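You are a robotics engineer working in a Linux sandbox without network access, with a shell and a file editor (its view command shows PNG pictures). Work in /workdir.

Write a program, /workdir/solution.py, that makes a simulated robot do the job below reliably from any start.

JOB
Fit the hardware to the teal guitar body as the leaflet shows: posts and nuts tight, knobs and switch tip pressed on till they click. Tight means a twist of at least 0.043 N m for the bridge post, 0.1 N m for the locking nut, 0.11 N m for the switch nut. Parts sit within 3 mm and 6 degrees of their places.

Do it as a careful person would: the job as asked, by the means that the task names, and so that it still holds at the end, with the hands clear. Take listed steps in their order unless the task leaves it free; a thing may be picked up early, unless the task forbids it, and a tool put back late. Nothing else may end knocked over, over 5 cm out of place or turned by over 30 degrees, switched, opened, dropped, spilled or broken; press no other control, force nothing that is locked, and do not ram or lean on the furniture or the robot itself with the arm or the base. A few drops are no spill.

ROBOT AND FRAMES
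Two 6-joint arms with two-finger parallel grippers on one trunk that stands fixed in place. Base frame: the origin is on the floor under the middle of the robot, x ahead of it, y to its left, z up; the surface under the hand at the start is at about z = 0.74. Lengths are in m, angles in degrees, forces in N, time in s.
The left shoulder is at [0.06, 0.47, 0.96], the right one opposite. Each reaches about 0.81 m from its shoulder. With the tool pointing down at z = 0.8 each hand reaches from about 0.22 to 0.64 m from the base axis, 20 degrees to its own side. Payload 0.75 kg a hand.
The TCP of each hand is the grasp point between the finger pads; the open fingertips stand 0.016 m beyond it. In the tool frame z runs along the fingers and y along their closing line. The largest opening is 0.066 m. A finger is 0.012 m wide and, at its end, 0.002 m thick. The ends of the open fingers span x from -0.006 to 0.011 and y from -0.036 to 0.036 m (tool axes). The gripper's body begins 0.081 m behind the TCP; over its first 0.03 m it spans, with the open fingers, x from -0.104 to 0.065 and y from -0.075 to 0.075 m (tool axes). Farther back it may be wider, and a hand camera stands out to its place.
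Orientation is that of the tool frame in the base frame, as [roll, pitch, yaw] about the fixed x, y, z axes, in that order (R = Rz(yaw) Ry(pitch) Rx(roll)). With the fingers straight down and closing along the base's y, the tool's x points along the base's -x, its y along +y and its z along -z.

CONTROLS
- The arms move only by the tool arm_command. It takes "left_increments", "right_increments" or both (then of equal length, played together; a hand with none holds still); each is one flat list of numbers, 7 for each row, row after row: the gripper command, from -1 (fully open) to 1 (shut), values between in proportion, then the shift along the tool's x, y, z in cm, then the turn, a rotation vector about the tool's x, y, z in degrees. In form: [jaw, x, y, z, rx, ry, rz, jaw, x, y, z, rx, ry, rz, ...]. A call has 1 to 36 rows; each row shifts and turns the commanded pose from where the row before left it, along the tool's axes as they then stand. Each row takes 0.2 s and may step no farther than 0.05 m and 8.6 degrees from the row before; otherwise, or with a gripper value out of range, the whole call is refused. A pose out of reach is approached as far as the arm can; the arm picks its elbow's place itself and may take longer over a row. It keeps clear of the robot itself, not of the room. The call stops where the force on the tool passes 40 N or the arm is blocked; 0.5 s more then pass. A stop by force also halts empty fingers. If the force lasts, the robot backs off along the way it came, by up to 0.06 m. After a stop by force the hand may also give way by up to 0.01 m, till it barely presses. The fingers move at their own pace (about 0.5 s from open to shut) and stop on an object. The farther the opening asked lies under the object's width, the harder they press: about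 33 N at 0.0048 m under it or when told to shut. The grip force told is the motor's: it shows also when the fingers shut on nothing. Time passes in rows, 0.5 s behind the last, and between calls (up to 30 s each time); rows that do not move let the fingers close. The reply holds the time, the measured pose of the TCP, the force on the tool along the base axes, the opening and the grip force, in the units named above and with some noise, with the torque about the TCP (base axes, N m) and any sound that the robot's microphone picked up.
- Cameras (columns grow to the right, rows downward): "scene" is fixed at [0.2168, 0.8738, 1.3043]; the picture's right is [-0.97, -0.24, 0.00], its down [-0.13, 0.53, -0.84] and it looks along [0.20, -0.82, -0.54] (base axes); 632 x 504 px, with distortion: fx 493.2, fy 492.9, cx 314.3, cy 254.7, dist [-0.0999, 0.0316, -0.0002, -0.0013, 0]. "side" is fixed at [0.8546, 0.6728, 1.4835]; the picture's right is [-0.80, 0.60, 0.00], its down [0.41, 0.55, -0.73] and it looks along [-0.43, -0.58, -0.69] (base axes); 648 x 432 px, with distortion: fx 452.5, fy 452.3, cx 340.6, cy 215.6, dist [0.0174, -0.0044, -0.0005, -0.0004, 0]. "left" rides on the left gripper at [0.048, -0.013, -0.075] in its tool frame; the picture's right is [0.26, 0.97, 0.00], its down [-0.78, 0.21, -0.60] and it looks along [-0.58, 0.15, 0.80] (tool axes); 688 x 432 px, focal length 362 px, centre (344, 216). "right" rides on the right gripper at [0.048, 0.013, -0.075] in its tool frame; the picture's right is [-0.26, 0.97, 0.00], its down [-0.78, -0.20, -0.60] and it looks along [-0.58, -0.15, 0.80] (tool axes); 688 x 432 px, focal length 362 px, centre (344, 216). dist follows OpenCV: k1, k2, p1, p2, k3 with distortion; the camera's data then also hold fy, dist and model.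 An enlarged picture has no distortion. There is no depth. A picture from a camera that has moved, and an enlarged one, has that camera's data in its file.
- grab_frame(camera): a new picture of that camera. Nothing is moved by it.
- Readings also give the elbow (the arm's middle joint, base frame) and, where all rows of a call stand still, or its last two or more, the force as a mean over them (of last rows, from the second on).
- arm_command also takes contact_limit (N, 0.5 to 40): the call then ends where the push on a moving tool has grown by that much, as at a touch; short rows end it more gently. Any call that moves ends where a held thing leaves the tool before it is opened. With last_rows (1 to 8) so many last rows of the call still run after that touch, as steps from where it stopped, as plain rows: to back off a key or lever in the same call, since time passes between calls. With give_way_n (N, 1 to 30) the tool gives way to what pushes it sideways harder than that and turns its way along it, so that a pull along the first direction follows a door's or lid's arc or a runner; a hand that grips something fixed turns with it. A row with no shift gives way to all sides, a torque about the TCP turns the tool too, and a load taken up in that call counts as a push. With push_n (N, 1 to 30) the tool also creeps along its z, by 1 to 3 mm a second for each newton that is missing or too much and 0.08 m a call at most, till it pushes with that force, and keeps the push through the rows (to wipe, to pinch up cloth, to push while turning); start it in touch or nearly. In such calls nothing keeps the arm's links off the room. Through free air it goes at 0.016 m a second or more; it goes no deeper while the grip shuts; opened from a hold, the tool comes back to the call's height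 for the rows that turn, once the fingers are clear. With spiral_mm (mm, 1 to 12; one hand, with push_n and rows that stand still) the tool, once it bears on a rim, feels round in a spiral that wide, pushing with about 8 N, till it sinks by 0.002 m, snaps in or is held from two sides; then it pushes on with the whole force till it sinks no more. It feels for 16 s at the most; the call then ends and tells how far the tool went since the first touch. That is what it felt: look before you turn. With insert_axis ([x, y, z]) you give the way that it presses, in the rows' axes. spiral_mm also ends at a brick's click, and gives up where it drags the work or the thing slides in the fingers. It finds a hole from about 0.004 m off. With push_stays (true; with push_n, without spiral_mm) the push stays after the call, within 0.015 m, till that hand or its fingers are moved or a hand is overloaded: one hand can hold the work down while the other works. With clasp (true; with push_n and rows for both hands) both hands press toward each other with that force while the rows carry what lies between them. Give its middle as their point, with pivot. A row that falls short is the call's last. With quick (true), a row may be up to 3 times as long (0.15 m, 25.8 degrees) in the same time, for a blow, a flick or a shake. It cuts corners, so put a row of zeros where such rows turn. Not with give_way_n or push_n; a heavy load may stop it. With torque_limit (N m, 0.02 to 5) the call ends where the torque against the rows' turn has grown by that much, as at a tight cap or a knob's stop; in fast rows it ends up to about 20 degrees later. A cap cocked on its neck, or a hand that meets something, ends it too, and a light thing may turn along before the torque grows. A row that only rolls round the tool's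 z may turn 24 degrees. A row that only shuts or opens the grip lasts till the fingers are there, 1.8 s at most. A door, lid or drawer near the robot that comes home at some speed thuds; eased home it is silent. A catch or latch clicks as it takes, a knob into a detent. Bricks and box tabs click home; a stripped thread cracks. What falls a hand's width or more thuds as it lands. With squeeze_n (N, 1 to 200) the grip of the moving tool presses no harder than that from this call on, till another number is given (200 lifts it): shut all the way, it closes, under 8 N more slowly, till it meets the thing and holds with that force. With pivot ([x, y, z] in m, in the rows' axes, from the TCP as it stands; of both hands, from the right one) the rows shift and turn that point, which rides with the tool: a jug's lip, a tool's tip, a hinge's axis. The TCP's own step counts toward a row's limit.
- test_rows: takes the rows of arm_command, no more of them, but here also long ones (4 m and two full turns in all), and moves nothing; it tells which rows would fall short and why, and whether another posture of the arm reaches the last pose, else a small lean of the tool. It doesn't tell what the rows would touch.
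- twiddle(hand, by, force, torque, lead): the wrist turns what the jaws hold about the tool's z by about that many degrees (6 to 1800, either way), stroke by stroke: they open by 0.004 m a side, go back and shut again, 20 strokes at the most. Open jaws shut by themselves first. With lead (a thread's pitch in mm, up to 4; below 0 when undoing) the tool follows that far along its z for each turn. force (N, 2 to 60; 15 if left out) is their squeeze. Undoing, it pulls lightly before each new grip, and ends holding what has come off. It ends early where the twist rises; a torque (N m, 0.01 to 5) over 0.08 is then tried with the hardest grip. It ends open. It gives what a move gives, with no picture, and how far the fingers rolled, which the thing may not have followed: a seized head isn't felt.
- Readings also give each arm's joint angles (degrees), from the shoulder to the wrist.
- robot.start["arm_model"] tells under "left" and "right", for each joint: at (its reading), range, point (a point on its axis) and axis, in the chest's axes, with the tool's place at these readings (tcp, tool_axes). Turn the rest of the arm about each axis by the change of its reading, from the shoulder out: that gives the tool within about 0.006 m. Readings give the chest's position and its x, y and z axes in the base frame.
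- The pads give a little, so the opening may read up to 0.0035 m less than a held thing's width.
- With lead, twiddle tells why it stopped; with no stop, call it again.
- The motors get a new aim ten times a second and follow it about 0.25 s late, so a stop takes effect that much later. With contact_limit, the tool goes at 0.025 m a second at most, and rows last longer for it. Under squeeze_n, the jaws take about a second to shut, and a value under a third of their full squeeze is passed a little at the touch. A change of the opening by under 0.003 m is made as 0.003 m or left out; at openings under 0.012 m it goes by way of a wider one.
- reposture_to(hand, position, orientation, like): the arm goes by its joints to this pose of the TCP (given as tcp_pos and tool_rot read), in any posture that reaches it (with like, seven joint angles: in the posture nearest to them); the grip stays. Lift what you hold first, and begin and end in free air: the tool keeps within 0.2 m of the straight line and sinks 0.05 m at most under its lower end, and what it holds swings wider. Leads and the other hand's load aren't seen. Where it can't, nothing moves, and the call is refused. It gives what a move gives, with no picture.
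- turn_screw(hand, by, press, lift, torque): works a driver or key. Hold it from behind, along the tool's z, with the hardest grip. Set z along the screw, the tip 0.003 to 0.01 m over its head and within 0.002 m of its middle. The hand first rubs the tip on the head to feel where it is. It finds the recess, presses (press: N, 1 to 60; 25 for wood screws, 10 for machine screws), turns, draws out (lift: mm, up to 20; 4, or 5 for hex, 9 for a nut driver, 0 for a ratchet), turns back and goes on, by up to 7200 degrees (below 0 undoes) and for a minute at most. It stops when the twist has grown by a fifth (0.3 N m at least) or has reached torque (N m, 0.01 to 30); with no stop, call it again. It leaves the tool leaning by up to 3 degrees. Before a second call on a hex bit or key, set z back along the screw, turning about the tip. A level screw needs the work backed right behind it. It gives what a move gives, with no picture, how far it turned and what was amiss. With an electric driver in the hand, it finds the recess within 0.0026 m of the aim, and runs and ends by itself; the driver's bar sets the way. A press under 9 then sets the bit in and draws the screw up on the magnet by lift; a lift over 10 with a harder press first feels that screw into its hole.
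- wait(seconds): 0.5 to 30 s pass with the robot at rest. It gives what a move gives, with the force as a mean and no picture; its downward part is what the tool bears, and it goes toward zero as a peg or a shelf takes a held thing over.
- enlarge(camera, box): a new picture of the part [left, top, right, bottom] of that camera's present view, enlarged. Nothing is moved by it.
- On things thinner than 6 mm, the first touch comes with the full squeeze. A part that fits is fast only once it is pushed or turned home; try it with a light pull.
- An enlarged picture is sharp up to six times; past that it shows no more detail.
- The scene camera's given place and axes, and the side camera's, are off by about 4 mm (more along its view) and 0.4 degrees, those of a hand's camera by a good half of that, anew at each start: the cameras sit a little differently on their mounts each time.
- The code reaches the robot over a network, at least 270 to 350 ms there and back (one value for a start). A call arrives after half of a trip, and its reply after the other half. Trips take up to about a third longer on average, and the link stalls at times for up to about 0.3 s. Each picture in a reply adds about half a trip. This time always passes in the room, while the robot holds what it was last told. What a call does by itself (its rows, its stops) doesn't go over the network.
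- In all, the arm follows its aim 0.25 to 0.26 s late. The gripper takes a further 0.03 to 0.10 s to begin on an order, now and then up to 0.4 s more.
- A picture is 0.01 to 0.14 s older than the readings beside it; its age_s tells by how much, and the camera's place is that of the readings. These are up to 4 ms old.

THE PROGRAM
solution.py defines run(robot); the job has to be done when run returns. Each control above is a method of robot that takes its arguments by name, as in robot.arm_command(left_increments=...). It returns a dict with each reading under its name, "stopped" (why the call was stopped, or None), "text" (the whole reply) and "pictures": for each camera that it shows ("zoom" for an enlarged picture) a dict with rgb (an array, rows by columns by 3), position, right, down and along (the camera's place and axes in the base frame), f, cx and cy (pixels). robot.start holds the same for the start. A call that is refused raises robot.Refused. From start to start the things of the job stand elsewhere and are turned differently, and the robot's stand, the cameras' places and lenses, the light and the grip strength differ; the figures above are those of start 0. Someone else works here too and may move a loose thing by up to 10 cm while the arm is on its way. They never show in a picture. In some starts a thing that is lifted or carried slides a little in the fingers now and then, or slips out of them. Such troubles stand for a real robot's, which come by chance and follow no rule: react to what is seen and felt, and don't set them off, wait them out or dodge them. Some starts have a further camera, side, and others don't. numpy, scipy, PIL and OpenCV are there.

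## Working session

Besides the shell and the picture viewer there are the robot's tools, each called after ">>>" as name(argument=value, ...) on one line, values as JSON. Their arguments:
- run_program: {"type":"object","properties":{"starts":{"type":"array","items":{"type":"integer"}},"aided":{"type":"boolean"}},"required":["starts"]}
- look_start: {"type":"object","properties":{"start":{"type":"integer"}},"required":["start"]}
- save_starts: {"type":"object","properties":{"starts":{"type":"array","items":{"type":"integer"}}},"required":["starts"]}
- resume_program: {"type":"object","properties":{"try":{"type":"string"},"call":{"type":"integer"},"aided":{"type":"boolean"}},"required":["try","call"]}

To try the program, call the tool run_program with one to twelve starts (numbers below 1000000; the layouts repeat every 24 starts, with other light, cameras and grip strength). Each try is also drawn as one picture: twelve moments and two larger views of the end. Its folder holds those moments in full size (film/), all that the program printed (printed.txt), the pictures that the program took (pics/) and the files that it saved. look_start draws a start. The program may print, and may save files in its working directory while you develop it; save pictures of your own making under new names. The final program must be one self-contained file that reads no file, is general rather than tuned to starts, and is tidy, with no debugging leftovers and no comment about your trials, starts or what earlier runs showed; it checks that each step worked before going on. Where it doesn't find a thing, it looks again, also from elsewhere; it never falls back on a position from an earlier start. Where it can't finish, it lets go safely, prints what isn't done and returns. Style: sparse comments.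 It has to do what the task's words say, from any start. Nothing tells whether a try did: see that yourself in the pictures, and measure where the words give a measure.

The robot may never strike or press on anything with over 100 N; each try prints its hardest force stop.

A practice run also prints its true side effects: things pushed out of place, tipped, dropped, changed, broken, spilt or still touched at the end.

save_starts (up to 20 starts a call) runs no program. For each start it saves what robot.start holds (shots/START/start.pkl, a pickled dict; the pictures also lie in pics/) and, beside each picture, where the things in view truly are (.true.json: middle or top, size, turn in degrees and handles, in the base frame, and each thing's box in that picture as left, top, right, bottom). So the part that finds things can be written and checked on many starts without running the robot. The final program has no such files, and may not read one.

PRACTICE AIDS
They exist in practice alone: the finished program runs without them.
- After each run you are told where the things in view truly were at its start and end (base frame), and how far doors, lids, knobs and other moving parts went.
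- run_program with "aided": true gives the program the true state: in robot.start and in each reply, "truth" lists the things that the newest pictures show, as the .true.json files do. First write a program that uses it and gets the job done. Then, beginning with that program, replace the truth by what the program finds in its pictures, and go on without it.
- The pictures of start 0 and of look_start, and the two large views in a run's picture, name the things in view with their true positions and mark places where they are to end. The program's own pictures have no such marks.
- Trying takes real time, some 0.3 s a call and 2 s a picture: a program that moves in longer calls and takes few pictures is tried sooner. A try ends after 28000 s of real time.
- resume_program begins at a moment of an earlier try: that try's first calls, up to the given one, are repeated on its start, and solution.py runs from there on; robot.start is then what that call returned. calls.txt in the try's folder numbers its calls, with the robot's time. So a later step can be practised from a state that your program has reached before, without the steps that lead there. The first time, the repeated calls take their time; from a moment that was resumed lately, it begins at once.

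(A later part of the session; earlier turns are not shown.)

```bash
cd /workdir; cat src/p9_skills.py
```

```text
# ---------------------------------------------------------------- taking up

def descent(tool):
    """Straight down, but along the fingers' faces."""
    return unit(tool.R[:, 1] * tool.R[2, 1] - UP)


def lowest_fingertip(tool, opening):
    return min((tool @ corners)[:, 2].min() for corners in both_fingers(blade(0), opening))


def clearance(part, tool):
    """How far the hand has to back off to have its fingertips above a part."""
    return max((part.pose @ part.kind.shape.corners)[:, 2].max() - lowest_fingertip(tool, part.width), 0) + 2 * MM


def roomy_opening(obstacles, width, tools):
    """The widest opening that the fingers have room for in all these poses, with a margin."""
    snug = min(finger_gap(obstacles, obstacles.close, tools, width).min() - 0.3 * MM, 0.5 * MM)
    for gap in (7 * MM, 5.5 * MM, 4 * MM):
        if finger_gap(obstacles, obstacles.near, tools, width + 2 * gap).min() > snug:
            return min(width + 2 * gap, WIDE)
    return width + 5.5 * MM


def home(arm, point, goal, way, gate, tolerance, beyond=1.):
    """Brings a point of the tool along way to goal or so far beyond, having it on line by the time that it is gate short of it."""
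    for step in range(16):
        miss = goal - arm.tool() @ point
        left, aside = miss @ way, miss - way * (miss @ way)
        slack = max(1, step / 5)
        lined_up = norm(aside) < tolerance * slack or gate > 0 and left < gate - 2.5 * MM
        if -beyond < left < 0.7 * MM * slack and lined_up:
            return
        ahead = min(left, left / 2 + 2 * MM, 7 * MM) if lined_up else min(left - gate, (left - gate) / 2 + 1.5 * MM, 7 * MM)
        arm.nudge(point, aside + way * ahead, way, give=1.5 * MM / slack ** 2)
        if arm.strain() @ way > 2.5 * MM and -beyond < (goal - arm.tool() @ point) @ way < 2 * MM:
            return
        if arm.strain() @ way > 6 * MM:
            require(arm.force @ way > -4, 'something is in the way')
            arm.reset()
    raise Trouble('the hand did not get there')


def set_yaw(arm, pose, tolerance):
    line(arm, pose)
    for _ in range(3):
        if abs(rotvec(pose.R @ arm.tool().R.T)[2]) > rad(tolerance):
            line(arm, pose)


def spot(arm, part, reach=0.008):
    """Looks for a part where it should lie; gives its pose and the match."""
    shape, found = part.kind.shape, []
    picture = arm.look(part.middle(), shape.radius + 0.012)
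    for model in [shape] + ([] if part.kind.round else [Drawn(shape.curves[0])]):
        for pose in (part.pose, slide(picture, model, part.pose, reach, max(0.45 * MM, shape.radius / 70))[1]):
            pose, match, _ = fit([picture], model, pose, level_freedom(4 * MM, 0.3 * MM, 6), (1, 0.7, 0.5, 0.3, 0.2), pivot=part.middle(pose))
            found.append((pose, match - 0.15 * (model is not shape) - 10 * norm(pose.p - part.pose.p)))
    return max(found, key=lambda f: f[1])


def holding(arm, part):
    return min(part.width, part.kind.width) - 5 * MM < arm.opening < part.width + 3 * MM


def centred(part, grip, share=1.):
    """A part's pose in the tool's frame once the fingers have centred it, and by that share squared it up."""
    y, k = np.array([0, 1., 0]), abs(grip.R[1, :2]).argmax()
    if part.kind.round:
        pinch, facing = part.middle(grip), unit(y - grip.axis * grip.axis[1])
    else:
        pinch, facing = grip @ part.pinch, grip.R[:, k] * np.sign(grip.R[1, k])
    return grip.turned(turn(share * np.cross(facing, y)), pinch) + -y * pinch[1]


def check_load(arm):
    """Measures how the part sits between the fingers."""
    part, shape = arm.held, arm.held.kind.shape
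    require(holding(arm, part), 'the %s is not in the hand' % part.kind.name)
    picture = arm.look(part.middle(arm.tool() @ part.grip), shape.radius + 0.008, at_load=True)
    (x, y, z), pivot, loose = picture.tool.R.T, picture.tool @ (PAD - UP * 3 * MM), 5 if part.askew else 1
    ways = freedom(('shift', x, 2 * MM), ('shift', y, 0.3 * MM * loose), ('shift', z, 1.5 * MM),
                   ('turn', x, 0.8 * loose), ('turn', y, 4), ('turn', z, 0.4 * loose))
    slacks = (2, 1.4) * part.askew + (1, 0.7, 0.5, 0.3, 0.2)
    expected = [picture.tool @ centred(part, part.grip, share) for share in ((0, 0.35, 0.7, 1) if part.askew else (1,))]
    found = [fit([picture], shape, pose, ways, slacks, pivot=pivot)[:2] for pose in expected]
    for swing in (0, -12, 12, -25, 25, -45, 45) if max(match for _, match in found) < 0.55 else ():
        pose = expected[0].turned(turn(y * rad(swing)), pivot)
        moved, ray = slide(picture, shape, pose, 0.008)[1].p - pose.p, unit(pose.p - picture.pose.p)
        pose, match, _ = fit([picture], shape, pose + (moved - y * (moved @ y) - ray * (moved @ ray)), ways, slacks, pivot=pivot)
        found.append((pose, match - abs(swing) / 400 - 0.03))
    pose, match = max(found, key=lambda f: f[1])
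    part.grip = picture.tool.inv @ (pose if match > 0.33 else expected[0])
    return match


def pick(world, part, arm, stance, hand, width):
    part.pose, part.width, part.pinch = stance, width, hand @ PAD
    part.askew = bool(part.kind is GUARDS or abs(hand.R[:2, 1]).max() < 0.999)
    goal = stance @ hand
    way, gate, obstacles = descent(goal), clearance(part, goal), world.obstacles(part)
    approach(arm, goal + way * -(gate + 0.02), world.obstacles(), roomy_opening(obstacles, width, goal[None]))
    pose, match = spot(arm, part)
    if match > 0.33 and norm(part.middle(pose) - part.middle()) < 5 * MM:
        part.pose, goal = pose, pose @ hand
    elif not part.just_seen:
        part.lose()
        raise Trouble('the %s is not where it was' % part.kind.name)
    part.just_seen = False
    try:
        set_yaw(arm, goal + way * -(gate + 6 * MM), 3)
        shallow, flush = gate < 5.5 * MM, finger_gap(obstacles, obstacles.close, goal[None], width)[0] < 1.2 * MM
        home(arm, PAD, goal @ PAD + way * MM * (shallow and not flush), way, gate, 1.2 * MM, 1.6 * MM)
        if shallow and flush:
            bear(arm, PAD, goal.R, 2)
        arm.grip(0., squeeze_n=part.kind.squeeze)
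        require(holding(arm, part), 'the fingers missed the %s' % part.kind.name)
        arm.held, part.grip = part, centred(part, arm.tool().inv @ part.pose, not part.askew)
    finally:
        part.lose()
    line(arm, arm.tool() + UP * 0.03, 0)
    check_load(arm)


# ---------------------------------------------------------------- setting down

def let_go(arm, obstacles):
    if norm(arm.strain()) > 2 * MM:
        arm.relax()
    part, tool = arm.held, arm.tool()
    arm.grip(roomy_opening(obstacles, part.width, tool[None]))
    arm.held, part.pose = None, tool @ part.grip


def back_off(arm, part):
    tool = arm.tool()
    line(arm, tool + descent(tool) * -(clearance(part, tool) + 0.018), 0, 4 * MM)


def aim_by(world, arm, place, goal):
    """Goes to where the place's marks show past the load; gives by how much they stand off where they were thought to be."""
    obstacles = world.obstacles()
    X = np.vstack([(pose @ shape.edges(UP, 2 * MM)[0])[::2] for shape, pose in place.marks] or [place.pose.p])
    steps = np.arange(-60, 61, 10) * MM
    shifts = np.array(list(itertools.product(steps, steps, place.clear + np.array([12, 22, 35, 55]) * MM)))
    shifts = shifts[arm.room(arm.solve(goal + shifts)) > 2]
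    require(len(shifts), 'the place is out of reach')
    poses = Pose(goal.p + shifts, np.tile(goal.R, (len(shifts), 1, 1)))
    shown = in_view(arm, poses, X, 2 * MM).mean(1) * bool(place.marks)
    cramped = np.clip(0.008 - obstacles.hand_gap(poses, arm.opening, arm.load()), 0, 1)
    approach(arm, poses[(norm(shifts, axis=1) + 20 * cramped - 0.15 * np.minimum(shown, 0.9)).argmin()], obstacles)
    offsets = []
    for shape, pose in place.marks:
        points = pose @ shape.edges(UP, MM)[0]
        picture = arm.look(points.mean(0), norm(points - points.mean(0), axis=1).max() + 0.008)
        fits = [fit([picture], shape, start, level_freedom(3 * MM, 0.2 * MM)) for start in (pose, slide(picture, shape, pose, 3 * MM)[1])]
        found, match, shown = max(fits, key=lambda f: f[1] - 30 * norm(f[0].p - pose.p))
        if match > 0.45 and match * shown > 0.16 and norm(found.p - pose.p) < 3.5 * MM:
            offsets.append((found.p - pose.p) * (1, 1, 0))
    offset = np.mean(offsets or [np.zeros(3)], 0)
    if place.marks and not world.body_checked and (not offsets or norm(offset) > 2.8 * MM):
        follow_body(world, arm)
        raise Trouble('the place does not show where it should be')
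    return offset


def sink(arm, point, goal, guided=0.):
    """Lowers a point of the tool toward goal till it meets something; from the height guided above goal on it follows its guide."""
    for step in range(20):
        miss, load = goal - arm.tool() @ point, -arm.strain()[2]
        if miss[2] > -0.4 * MM or load > MM * (1 if arm.force[2] > 5 else 2):
            break
        down = min(-miss[2] + 0.3 * MM, 2.5 * MM if step < 2 or load > MM else 5 * MM)
        arm.nudge(point, miss * (1, 1, 0) * (load < MM and -miss[2] > guided) - UP * down, -UP, 0)


def bear(arm, point, R, force):
    """Pushes straight down with a point of the tool, giving way to the sides and keeping the tool's axes at R."""
    pose = Pose(arm.tool() @ point - R @ point - UP * MM * np.sign(force), R)
    require(not arm.move([arm.reach(pose)], push=force)['stopped'], 'the hand was stopped')


def settle(arm, point, goal, R):
    """Lets the load find its way down a guide under a light push; returns how far above goal it stays."""
    miss, idle = arm.tool() @ point - goal, 0
    while miss[2] > 0.8 * MM and norm(miss[:2]) < 4 * MM and idle < 2:
        bear(arm, point, R, 2 + 2.5 * idle)
        before, miss = miss, arm.tool() @ point - goal
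        idle = idle + 1 if before[2] - miss[2] < 0.6 * MM else 0
    return miss[2]


def stir(arm, point, goal):
    """Circles the hand about the wrist while its load bears on a rim; returns whether the load then dropped."""
    rest, start, wrist = arm.aim, arm.tool() @ point, arm.skeleton(arm.aim)[1]
    aim, centre, here = arm.forward(rest), np.zeros(3), start
    lever = aim @ point - wrist
    for half in range(8):
        angles = 180 * half + np.arange(30, 181, 30.)
        shifts = centre + heading(angles) * (2 + angles[:, None] / 200) * MM
        poses = aim.turned(turn(np.cross(lever, shifts) / (lever @ lever) + np.outer(np.sin(rad(0.7 * angles)), UP * rad(1))), wrist)
        require(not arm.play(arm.inverse(poses + (aim @ point + shifts - poses @ point)))['stopped'], 'the hand was stopped')
        before, here = here, arm.tool() @ point
        centre += (goal - (before + here) / 2) * (0.7, 0.7, 0)
        if here[2] < start[2] - 1.3 * MM or norm((here - goal)[:2]) > 3 * MM:
            break
    arm.play([arm.inverse(aim + (here - start) * (1, 1, 0))] * 2)
    return (arm.tool() @ point)[2] < start[2] - MM


def put(world, arm, place, rng):
    """Sets the held part on its place, or on its guide as far as it slides; the fingers stay shut."""
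    part, kind, obstacles = arm.held, arm.held.kind, world.obstacles()
    cost = rate_place(arm, obstacles, kind, place, part.hold())[:, 0]
    require(np.isfinite(cost.min()), 'the %s cannot be set down as it is held' % kind.name)
    stance, grip = stances(kind, place.pose)[cost.argmin()], part.grip
    for attempt in range(4):
        offset = aim_by(world, arm, place, stance @ part.grip.inv)
        check_load(arm)
        require(norm(part.middle(part.grip) - part.middle(grip)) < 3 * MM and angle_between(part.grip.axis, grip.axis) < 7,
                'the %s has shifted in the fingers' % kind.name)
        goal = (stance + offset + heading(rng.uniform(0, 360)) * attempt * 0.3 * MM) @ part.grip.inv
        point = goal.inv @ (place.pose.p + (goal @ part.grip).p - stance.p)
        bottom = goal @ point
        set_yaw(arm, goal + UP * (place.clear + 9 * MM), 3 if kind.round or not place.entry else 0.6)
        if place.clear > place.entry:
            home(arm, point, bottom + UP * (place.clear + 2 * MM), -UP, 0, 1.5 * MM)
        home(arm, point, bottom + UP * (place.entry + 1.5 * MM), -UP, 0, 0.55 * MM if place.entry else 2 * MM)
        world.body_checked = False
        if not place.entry:
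            sink(arm, point, bottom - UP * MM)
            return offset
        fingers = -finger_gap(obstacles, obstacles.close, goal[None], part.width)[0]
        low = place.start - 1.5 * MM if place.finish else max(fingers, 0)
        sink(arm, point, bottom + UP * low, place.entry - low - 2 * MM)
        left = settle(arm, point, bottom + UP * low, goal.R)
        for _ in range(2):
            if left > 2.5 * MM and place.finish != 'screw' and stir(arm, point, bottom):
                left = settle(arm, point, bottom + UP * low, goal.R)
            else:
                break
        if left < (3.7 if place.finish == 'screw' else 2.5) * MM and norm((arm.tool() @ point - bottom)[:2]) < 3.5 * MM:
            return offset
        lift_off(arm, place)
    raise Trouble('the %s does not go onto its place' % kind.name)


def lift_off(arm, place):
    """Draws the held part straight up off its guide."""
    arm.relax()
    lowest = (arm.tool() @ arm.load()[0])[:, 2].min()
    line(arm, arm.tool() + UP * max(place.pose.p[2] + place.clear + 0.012 - lowest, 5 * MM), 0, 4 * MM)


def lay_down(world, arm):
    """Lays the held part down just as it is held, on the nearest free spot."""
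    part, obstacles, tool = arm.held, world.obstacles(), arm.tool()
    pose = tool @ part.grip
    lowest = min((tool @ arm.load()[0])[:, 2].min(), lowest_fingertip(tool, part.width + 8 * MM))
    shifts = free_spots(world, obstacles, part.kind.shape, Pose(R=pose.R), 0.016) - (*pose.p[:2], lowest - MM)
    tools = Pose(tool.p + shifts, np.tile(tool.R, (len(shifts), 1, 1)))
    badness = norm(shifts, axis=1) + (arm.room(arm.solve(tools)) < 8) + (obstacles.gap(obstacles.wide, tools, HAND) < 5 * MM)
    goal = tools[badness.argmin()]
    approach(arm, goal + UP * 0.02, obstacles)
    sink(arm, PAD, goal @ PAD)
    let_go(arm, obstacles)
    back_off(arm, part)
    part.lose()


# ---------------------------------------------------------------- pressing and screwing

def press(arm, seat, clicks):
    """Pushes the held part down till more than so many clicks have been heard; returns whether they have."""
    point, R = arm.held.grip.p, arm.tool().R
    for force in np.arange(6, 27, 2.5):
        if arm.bot.clicks == clicks and (arm.tool() @ point)[2] > seat.pose.p[2] - 3 * MM:
            bear(arm, point, R, force)
    arm.relax()
    return arm.bot.clicks > clicks


def revolve(arm, tool, axis, angles, rise=0., push=0.):
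    """Swings the hand through the pose tool turned clockwise by each angle round the upright through the point axis."""
    poses = tool.turned(about(2, -rad(angles)), axis) + np.outer(rise - PITCH * angles / 360, UP)
    require(not arm.move(arm.solve(poses), push=push)['stopped'], 'the hand was stopped')


def start_thread(world, arm, axis):
    """Turns the held part under a push; if the thread then holds it against a pull, returns the angle."""
    obstacles, qs = world.obstacles(), arm.solve(arm.tool().turned(about(2, -rad(np.arange(5, 300, 5))), axis))
    gaps = finger_gap(obstacles, obstacles.close, arm.tool(qs), arm.held.width)
    arc = 5 * np.cumprod((arm.room(qs) > 1) & (gaps > -MM)).sum()
    revolve(arm, arm.tool(), axis, np.arange(0, arc + 1, 7.5), -0.5 * MM, 3)
    before = arm.tool()
    bear(arm, PAD, before.R, -3)
    caught = arm.tool().p[2] - before.p[2] < 2.2 * MM
    arm.relax()
    return arc if caught else None


def best_stroke(world, part, pose):
    """The arm, the hand's pose relative to the part's place and the angle for the longest sound stroke."""
    obstacles, kind, holds, found = world.obstacles(part), part.kind, part.kind.holds, []
    for arm in world.bot.arms:
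        cost, q = rate(arm, obstacles, kind, pose, holds)
        cost, arc = cost[:360 // SPIN], arcs(cost, q)[:360 // SPIN]
        lean = angle_between(holds.hands.axis, -UP)
        badness = np.where(arc > 0, 250 / np.maximum(arc, 1) + holds.costs + 0.3 * cost + (lean / 40) ** 2, np.inf)
        spin, g = np.unravel_index(badness.argmin(), badness.shape)
        found.append((badness[spin, g], arm, (squared(kind, pose) @ kind.spins[spin] @ holds.hands[g]) + -pose.p, arc[spin, g]))
    badness, *stroke = min(found, key=lambda f: f[0])
    require(np.isfinite(badness), 'the %s cannot be turned' % kind.name)
    return stroke


def screw(world, part, seat):
    """Turns a part down its thread, stroke by stroke, till the twist has again and again stood well over what is asked."""
    axis, due = np.r_[part.pose.p[:2], seat.pose.p[2]], 360 * seat.start / PITCH
    arm, hand, arc = best_stroke(world, part, Pose(axis))
    opening = roomy_opening(world.obstacles(part), part.width, (hand + axis).turned(about(2, -rad(np.arange(0, arc, 7.5))), axis) + UP * 4 * MM)
    way, gate = descent(hand), clearance(part, hand + part.pose.p)
    approach(arm, hand + (part.pose.p - way * (gate + 0.015)), world.obstacles(), opening)
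    idle, peaks, misses = [0.06], 0, 0
    while True:
        part.pose = Pose(axis + UP * max(seat.start - PITCH * part.turned / 360, 0))
        home(arm, PAD, hand @ PAD + part.pose.p, way, gate, 1.3 * MM, 1.3 * MM)
        arm.grip(0., squeeze_n=part.kind.squeeze)
        tool, done, gate = arm.tool(), 0, 0
        core = tool.inv @ part.middle()
        while done < arc and peaks < 3 and holding(arm, part) and norm((arm.tool() @ core - axis)[:2]) < 4.5 * MM:
            piece = min(arc - done, 100, max(20, due - 220 - part.turned))
            revolve(arm, tool, axis, done + np.linspace(0, piece, 2 + int(piece / 8))[1:])
            done, part.turned = done + piece, part.turned + piece
            if part.turned < due - 200:
                idle.append(arm.torque[2])
            else:
                peaks += holding(arm, part) and arm.torque[2] > max(np.median(idle), 0.05) + max(0.8 * seat.twist, 0.07)
        arm.grip(opening)
        misses = 0 if done else misses + 1
        if peaks >= 3 or misses > 2 or part.turned > due + 3 * 360:
            break
        revolve(arm, hand + part.pose.p, axis, np.r_[done, np.arange(done, 0, -7.5), 0], 4 * MM)
    back_off(arm, part)
    part.pose = Pose(axis)
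    if misses > 2 or not shows_at(arm, part):
        part.lose()
    require(peaks >= 3, 'the %s does not get tight' % part.kind.name)
    part.fitted = True


def shows_at(arm, part):
    """Whether a part shows in the pose that it should have; takes the pose that it shows in."""
    pose, match = spot(arm, part, 0.005)
    if match > 0.36:
        part.pose = pose
    return match > 0.36
```

```bash
cd /workdir; cat src/pA_job.py src/p6_motion.py
```

```text
# ---------------------------------------------------------------- the job

def seats(world):
    """Each kind with its place on the body, in the order of the leaflet."""
    def at(place, z=0., yaw=0.):
        return world.body @ Pose((np.array(place) + (0, 0, z)) * MM, about(2, rad(yaw)))

    for place in BUSHINGS:
        yield POSTS, Place(at(place, -5), 8, [(BUSHING, at(place))], 'screw', 4.5, 0.043)
    for place in STUDS:
        yield SPACERS, Place(at(place), 25, [(STUD, at(place))])
    yield TAILPIECES, Place(at(np.mean(STUDS, 0), 8), 17, [(Above(STUD, 9), at(place)) for place in STUDS])
    for place in STUDS:
        yield NUTS, Place(at(place, 19), 6, [(Above(STUD, 20), at(place))], 'screw', 5, 0.1)
    yield BRIDGES, Place(at(np.mean(BUSHINGS, 0), 7), 10, [(Above(POST, 10), at(place, -5)) for place in BUSHINGS])
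    for place in CAVITIES:
        yield PICKUPS, Place(at(place, -11), 11, [(CAVITY, at(place))])
    for pose in [part.pose for part in world.parts if part.kind is PICKUPS]:
        yield RINGS, Place(pose + UP * 11 * MM, 15, [(PICKUP, pose)])
    yield GUARDS, Place(at(np.mean(GUARD_PINS, 0), 8, -90), 7.2, [(GUARD_PIN, at(place)) for place in GUARD_PINS])
    for place in SWITCHES:
        yield WASHERS, Place(at(place), 7, [(SWITCH, at(place))], clear=21)
        yield SWITCH_NUTS, Place(at(place, 1.8), 6, [(Above(SWITCH, 3), at(place))], 'screw', 5.6, 0.11, clear=19.2)
    for place in POTS:
        yield KNOBS, Place(at(place, 3), 10, [(POT, at(place))], 'press', 3)
    for place in SWITCHES:
        yield TIPS, Place(at(place, 13), 8, [(Group((SWITCH, (0, 0, 0)), (SWITCH_NUT, (0, 0, 1.8))), at(place))], 'press', 5.8)


def sits(part, pose):
    """Whether a part lies in this pose."""
    poses = stances(part.kind, pose)
    turns = deg(norm(rotvec(poses.R @ part.pose.R.T), axis=1))
    tilts = angle_between(poses.axis, part.pose.axis) if part.kind.round else turns
    return ((tilts < 4) & (norm(poses.p - part.pose.p, axis=1) < 2 * MM)).any()


def set_down(world, arm, place, is_seat, rng):
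    """Puts the held part on a place, presses it home or starts it on its thread, lets go and looks at it."""
    part, clicks = arm.held, world.bot.clicks
    pose = place.pose + put(world, arm, place, rng)
    if place.finish == 'screw':
        part.turned = start_thread(world, arm, pose.p)
    if place.finish == 'press':
        part.fitted = press(arm, place, clicks)
    if place.finish and not part.fitted and part.turned is None:
        lift_off(arm, place)
        raise Trouble('the %s did not catch' % part.kind.name)
    let_go(arm, world.obstacles())
    poses = stances(part.kind, pose + UP * place.start * (place.finish == 'screw'))
    part.pose = poses[norm(rotvec(poses.R @ part.pose.R.T), axis=1).argmin()]
    back_off(arm, part)
    if place.finish == 'screw':
        part.pose = pose + UP * place.start
    elif shows_at(arm, part):
        part.fitted |= is_seat and sits(part, pose)
    elif not part.fitted:
        part.lose()


def advance(world, kind, seat, rng, daring):
    """Takes one step toward having a part of this kind on its seat; returns whether one is there."""
    parts = [part for part in world.parts if part.kind is kind and not part.fitted]
    for arm in world.bot.arms:
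        if arm.held:
            part, place = arm.held, plan_place(world, arm, seat, rng)
            if place is None:
                lay_down(world, arm)
            else:
                set_down(world, arm, place, place is seat, rng)
            return part.fitted
    for part in sorted(parts, key=lambda part: (part.turned is None, part.moved == 0, part.pose is None)):
        if part.pose is None:
            search(world, part)
        if part.turned is not None:
            screw(world, part, seat)
        elif not seat.finish and sits(part, seat.pose):
            part.fitted = True
        else:
            take = plan_take(world, part, seat, rng, daring)
            if take is None:
                continue
            part.moved += 1
            pick(world, part, *take)
        return part.fitted
    for part in parts:
        part.lose()
    raise Trouble('there is no way to take the %s' % kind.name)


def fit_part(world, step, rng):
    """Does a step of the leaflet, by as many moves as it takes."""
    failures = 0
    for _ in range(45):
        kind, seat = next(itertools.islice(seats(world), step, None))
        try:
            if advance(world, kind, seat, rng, 0.1 * failures):
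                return
        except Trouble as trouble:
            failures += 1
            print('%s; trying again' % trouble)
            recover(world)
            if failures > 11:
                break
    raise Trouble('the %s is not fitted' % kind.name)


def recover(world):
    """Takes stock of the hands and lifts them clear."""
    for arm in world.bot.arms:
        if abs(arm.q - PARK).max() > 0.1:
            arm.reset()
            if arm.held:
                arm.held.stopover = None
            if arm.held and not holding(arm, arm.held):
                arm.held.last, arm.held = arm.tool() @ arm.held.grip, None
            if not arm.held and arm.jaw == 1:
                arm.grip(min(arm.opening + 8 * MM, WIDE))
            arm.move(arm.reach(arm.tool() + np.outer(np.arange(1, 9), UP * 4 * MM)))


def withdraw(world):
    """Lays down what is still held and takes both hands clear."""
    for arm in world.bot.arms * 2:
        try:
            if arm.held:
                lay_down(world, arm)
            if abs(arm.q - PARK).max() > 0.1:
                travel(arm, PARK, world.obstacles())
        except Trouble:
            recover(world)


def run(robot):
    bot, rng, world = Bot(robot), np.random.default_rng(0), None
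    for _ in range(2):
        try:
            world = world or survey(bot)
        except Trouble as trouble:
            print(trouble)
    if world is None:
        print('Not done: nothing is fitted.')
        return
    try:
        for step in range(len(world.parts)):
            fit_part(world, step, rng)
        print('All parts are fitted.')
    except Trouble as trouble:
        print('Not done: %s. Left over: %s.' % (trouble, ', '.join(part.kind.name for part in world.parts if not part.fitted)))
    withdraw(world)


# ---------------------------------------------------------------- getting about

PARK = rad([5, -10, 95, 0, 85, 0])


def lifted(arm, q, height):
    return q - np.eye(6)[1] * height / norm((arm.tool(q).p - arm.shoulder)[:2])


def drawn_in(q):
    return np.r_[q[0], PARK[1:5], q[5]]


def travel(arm, goal, obstacles, opening=None):
    """Goes to joint angles by the lowest way that keeps a wide berth, setting the jaws meanwhile."""
    for other in arm.bot.arms:
        if other is not arm and abs(other.q - PARK).max() > 0.1 and goal is not PARK:
            travel(other, PARK, obstacles)
    gaps = lambda qs: obstacles.hand_gap(arm.tool(qs), max(arm.opening, opening or 0), arm.load())
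    first, last = gaps(np.array([arm.q, goal]))
    ways = [[lifted(arm, q, np.clip(h - gap, 0, 0.25)) for q, gap in ((arm.q, first), (goal, last))] for h in (0.03, 0.05, 0.08, 0.12, 0.16)]
    ways += [[a, drawn_in(a), drawn_in(b), b] for a, b in ([arm.q, goal], ways[1], ways[3])]
    best, best_gap = ways[-1], -1
    for way in [[]] + ways:
        points = [arm.q, *way, goal]
        qs = np.vstack([np.linspace(a, b, 2 + int(deg(abs(b - a).max()) / 2)) for a, b in zip(points, points[1:])])
        X = arm.tool(qs).p
        needed = np.minimum(0.025, np.minimum(first + 0.3 * norm(X - X[0], axis=1), last + 0.3 * norm(X - X[-1], axis=1)))
        gap = (gaps(qs) - needed + 2 * MM).min() - (arm.room(np.array(points)[1:]).min() < -8)
        if gap > best_gap:
            best, best_gap = way, gap
        if gap > 0:
            break
    arm.bias = 0 * arm.bias
    stops = [q for q, before in zip([*best, goal], [arm.q, *best]) if q is goal or abs(q - before).max() > 0.01 for _ in range(2)]
    if opening:
        stops.insert(2 * (len(stops) > 2), opening)
    require(not arm.move(stops)['stopped'] and abs(arm.q - goal).max() < rad(5), 'the arm was stopped on its way')


def approach(arm, pose, obstacles, opening=None):
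    """Travels to a pose from which fine work begins."""
    travel(arm, arm.reach(pose), obstacles, opening)
    arm.reset()


def clear_view(arm):
    if not arm.held and arm.opening < WIDE - 3 * MM:
        above = lifted(arm, arm.q, 0.05)
        arm.move([above, WIDE, above], rest=3)


def line(arm, pose, gain=0.6, step=8 * MM):
    here = arm.tool()
    swing = rotvec(pose.R @ here.R.T)
    t = np.linspace(0, 1, 3 + int(max(norm(pose.p - here.p) / step, deg(norm(swing)) / 6)))[1:, None]
    qs = arm.reach(Pose(here.p + (pose.p - here.p) * t, turn(swing * t) @ here.R))
    require(not arm.move(qs, gain)['stopped'], 'the arm was stopped')


def in_view(arm, tools, X, margin):
    """Whether the hand camera shows the points X with a margin of so many pixels, from each of the tool's poses."""
    frame = Picture(np.zeros((432, 688, 3), np.uint8), 362, (344, 216), Pose())
    frame.fingers = arm.masks()
    cameras = (tools @ arm.eye()).inv
    room = cv2.distanceTransform(frame.free(), cv2.DIST_L2, 3)
    local = X @ flip(cameras.R) + cameras.p[:, None]
    u, v = np.moveaxis(np.clip(frame.project(local), 0, (687, 431)).astype(int), 2, 0)
    return room[v, u] * local[..., 2] / 362 > margin


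def viewpoints(arm, targets, distances, obstacles, rng):
    """Joint angles from which the hand camera looks at one of the targets, drawn at random."""
    n = 2500
    R = hand_axes(rng.uniform(-180, 180, n), rng.uniform(-35, 45, n), rng.uniform(-25, 25, n))
    spot = arm.eye() @ (unit(rng.uniform((-0.2, -0.4, 1), (0.2, 0, 1), (n, 3))) * rng.uniform(*distances, (n, 1)))
    poses = Pose(targets[rng.integers(len(targets), size=n)] - apply(R, spot), R)
    qs = arm.solve(poses)
    qs = qs[(arm.room(qs) > 8) & (abs(qs[:, 3]) < rad(75)) & (qs[:, 4] > rad(25))][:500]
    return qs[obstacles.hand_gap(arm.tool(qs), arm.opening) > 0.02]


def visit(arm, targets, half, views, distances, obstacles, most=99, stops=99):
    """Shows each target to the hand camera from several sides; at each stop yields those to be looked at."""
    clear_view(arm)
    targets = np.array(targets)
    qs = viewpoints(arm, targets, distances, obstacles, np.random.default_rng(arm.bot.calls))
    eye = (arm.tool(qs) @ arm.eye()).p[:, None]
    rays, far = unit(eye - targets), norm(eye - targets, axis=2)
    worth = in_view(arm, arm.tool(qs), targets, 0.7 * np.array(half)) & ~obstacles.hides(targets, eye)
    worth = worth * np.clip(5 * (rays[..., 2] - 0.6), 0, 1) * np.clip(8 - 5 * far / distances[1], 0, 1)
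    count, plan = np.zeros(len(targets)), []
    while len(qs) and len(plan) < stops:
        gain = worth * (count < views) * (worth > 0.4)
        variety = np.min([np.minimum(deg(abs(qs - qs[i])[:, 3:].max(1)) / 90, 1) for i, _ in plan] + [np.ones(len(qs))], 0)
        i = (np.sort(gain)[:, -most:].sum(1) * (0.3 + variety)).argmax()
        chosen = [k for k in np.argsort(count - gain[i]) if gain[i, k]][:most]
        if not chosen:
            break
        plan.append((i, chosen))
        count[chosen] += 1
        worth[:, chosen] *= np.minimum(angle_between(rays[:, chosen], rays[i, chosen]) / 40, 1)
    while plan:
        i, chosen = plan.pop(np.argmin([abs(qs[i] - arm.q).max() for i, _ in plan]))
        travel(arm, qs[i], obstacles)
        yield chosen


def close_ups(world, targets, half):
    """Enlarged pictures of each target from three sides, taken by the nearer arm."""
    pictures = [[] for _ in targets]
    for arm in world.bot.arms:
        own = [k for k, X in enumerate(targets) if world.bot.nearer(X) is arm]
        for chosen in visit(arm, [targets[k] for k in own], half, 3, (0.16, 0.24), world.obstacles()) if own else ():
            for k in chosen:
                pictures[own[k]].append(arm.look(targets[own[k]], half))
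    return pictures


def sweep(arm):
    """Wide pictures of the bench on the arm's side, with the wrist turned many ways."""
    clear_view(arm)
    pictures = []
    for i, y in enumerate(np.arange(0.02, 0.7 if arm.side == 'right' else 0.6, 0.16)):
        for x in (0.29, 0.41, 0.53, 0.67)[::(-1) ** i]:
            target, n = np.array([x, -arm.sign * y, 0.75]), len(pictures)
            twist, roll = ((-45, 12), (0, -15), (45, 0), (20, 18), (-20, -10))[n % 5]
            R = hand_axes(bearing(target - arm.shoulder), np.arange(-20, 50, 5), roll) @ about(2, rad(twist))
            poses = Pose(target - R @ (arm.eye() @ (unit([0, -0.3, 1]) * (0.26 + 0.04 * ((n + 1) % 3)))), R)
            qs = arm.solve(poses)
            for q in qs[(arm.room(qs) > 11) & (poses.p[:, 2] > 0.88)][:1]:
                arm.move([q], rest=2)
                pictures.append(arm.look())
    arm.move([PARK])
    return pictures
```

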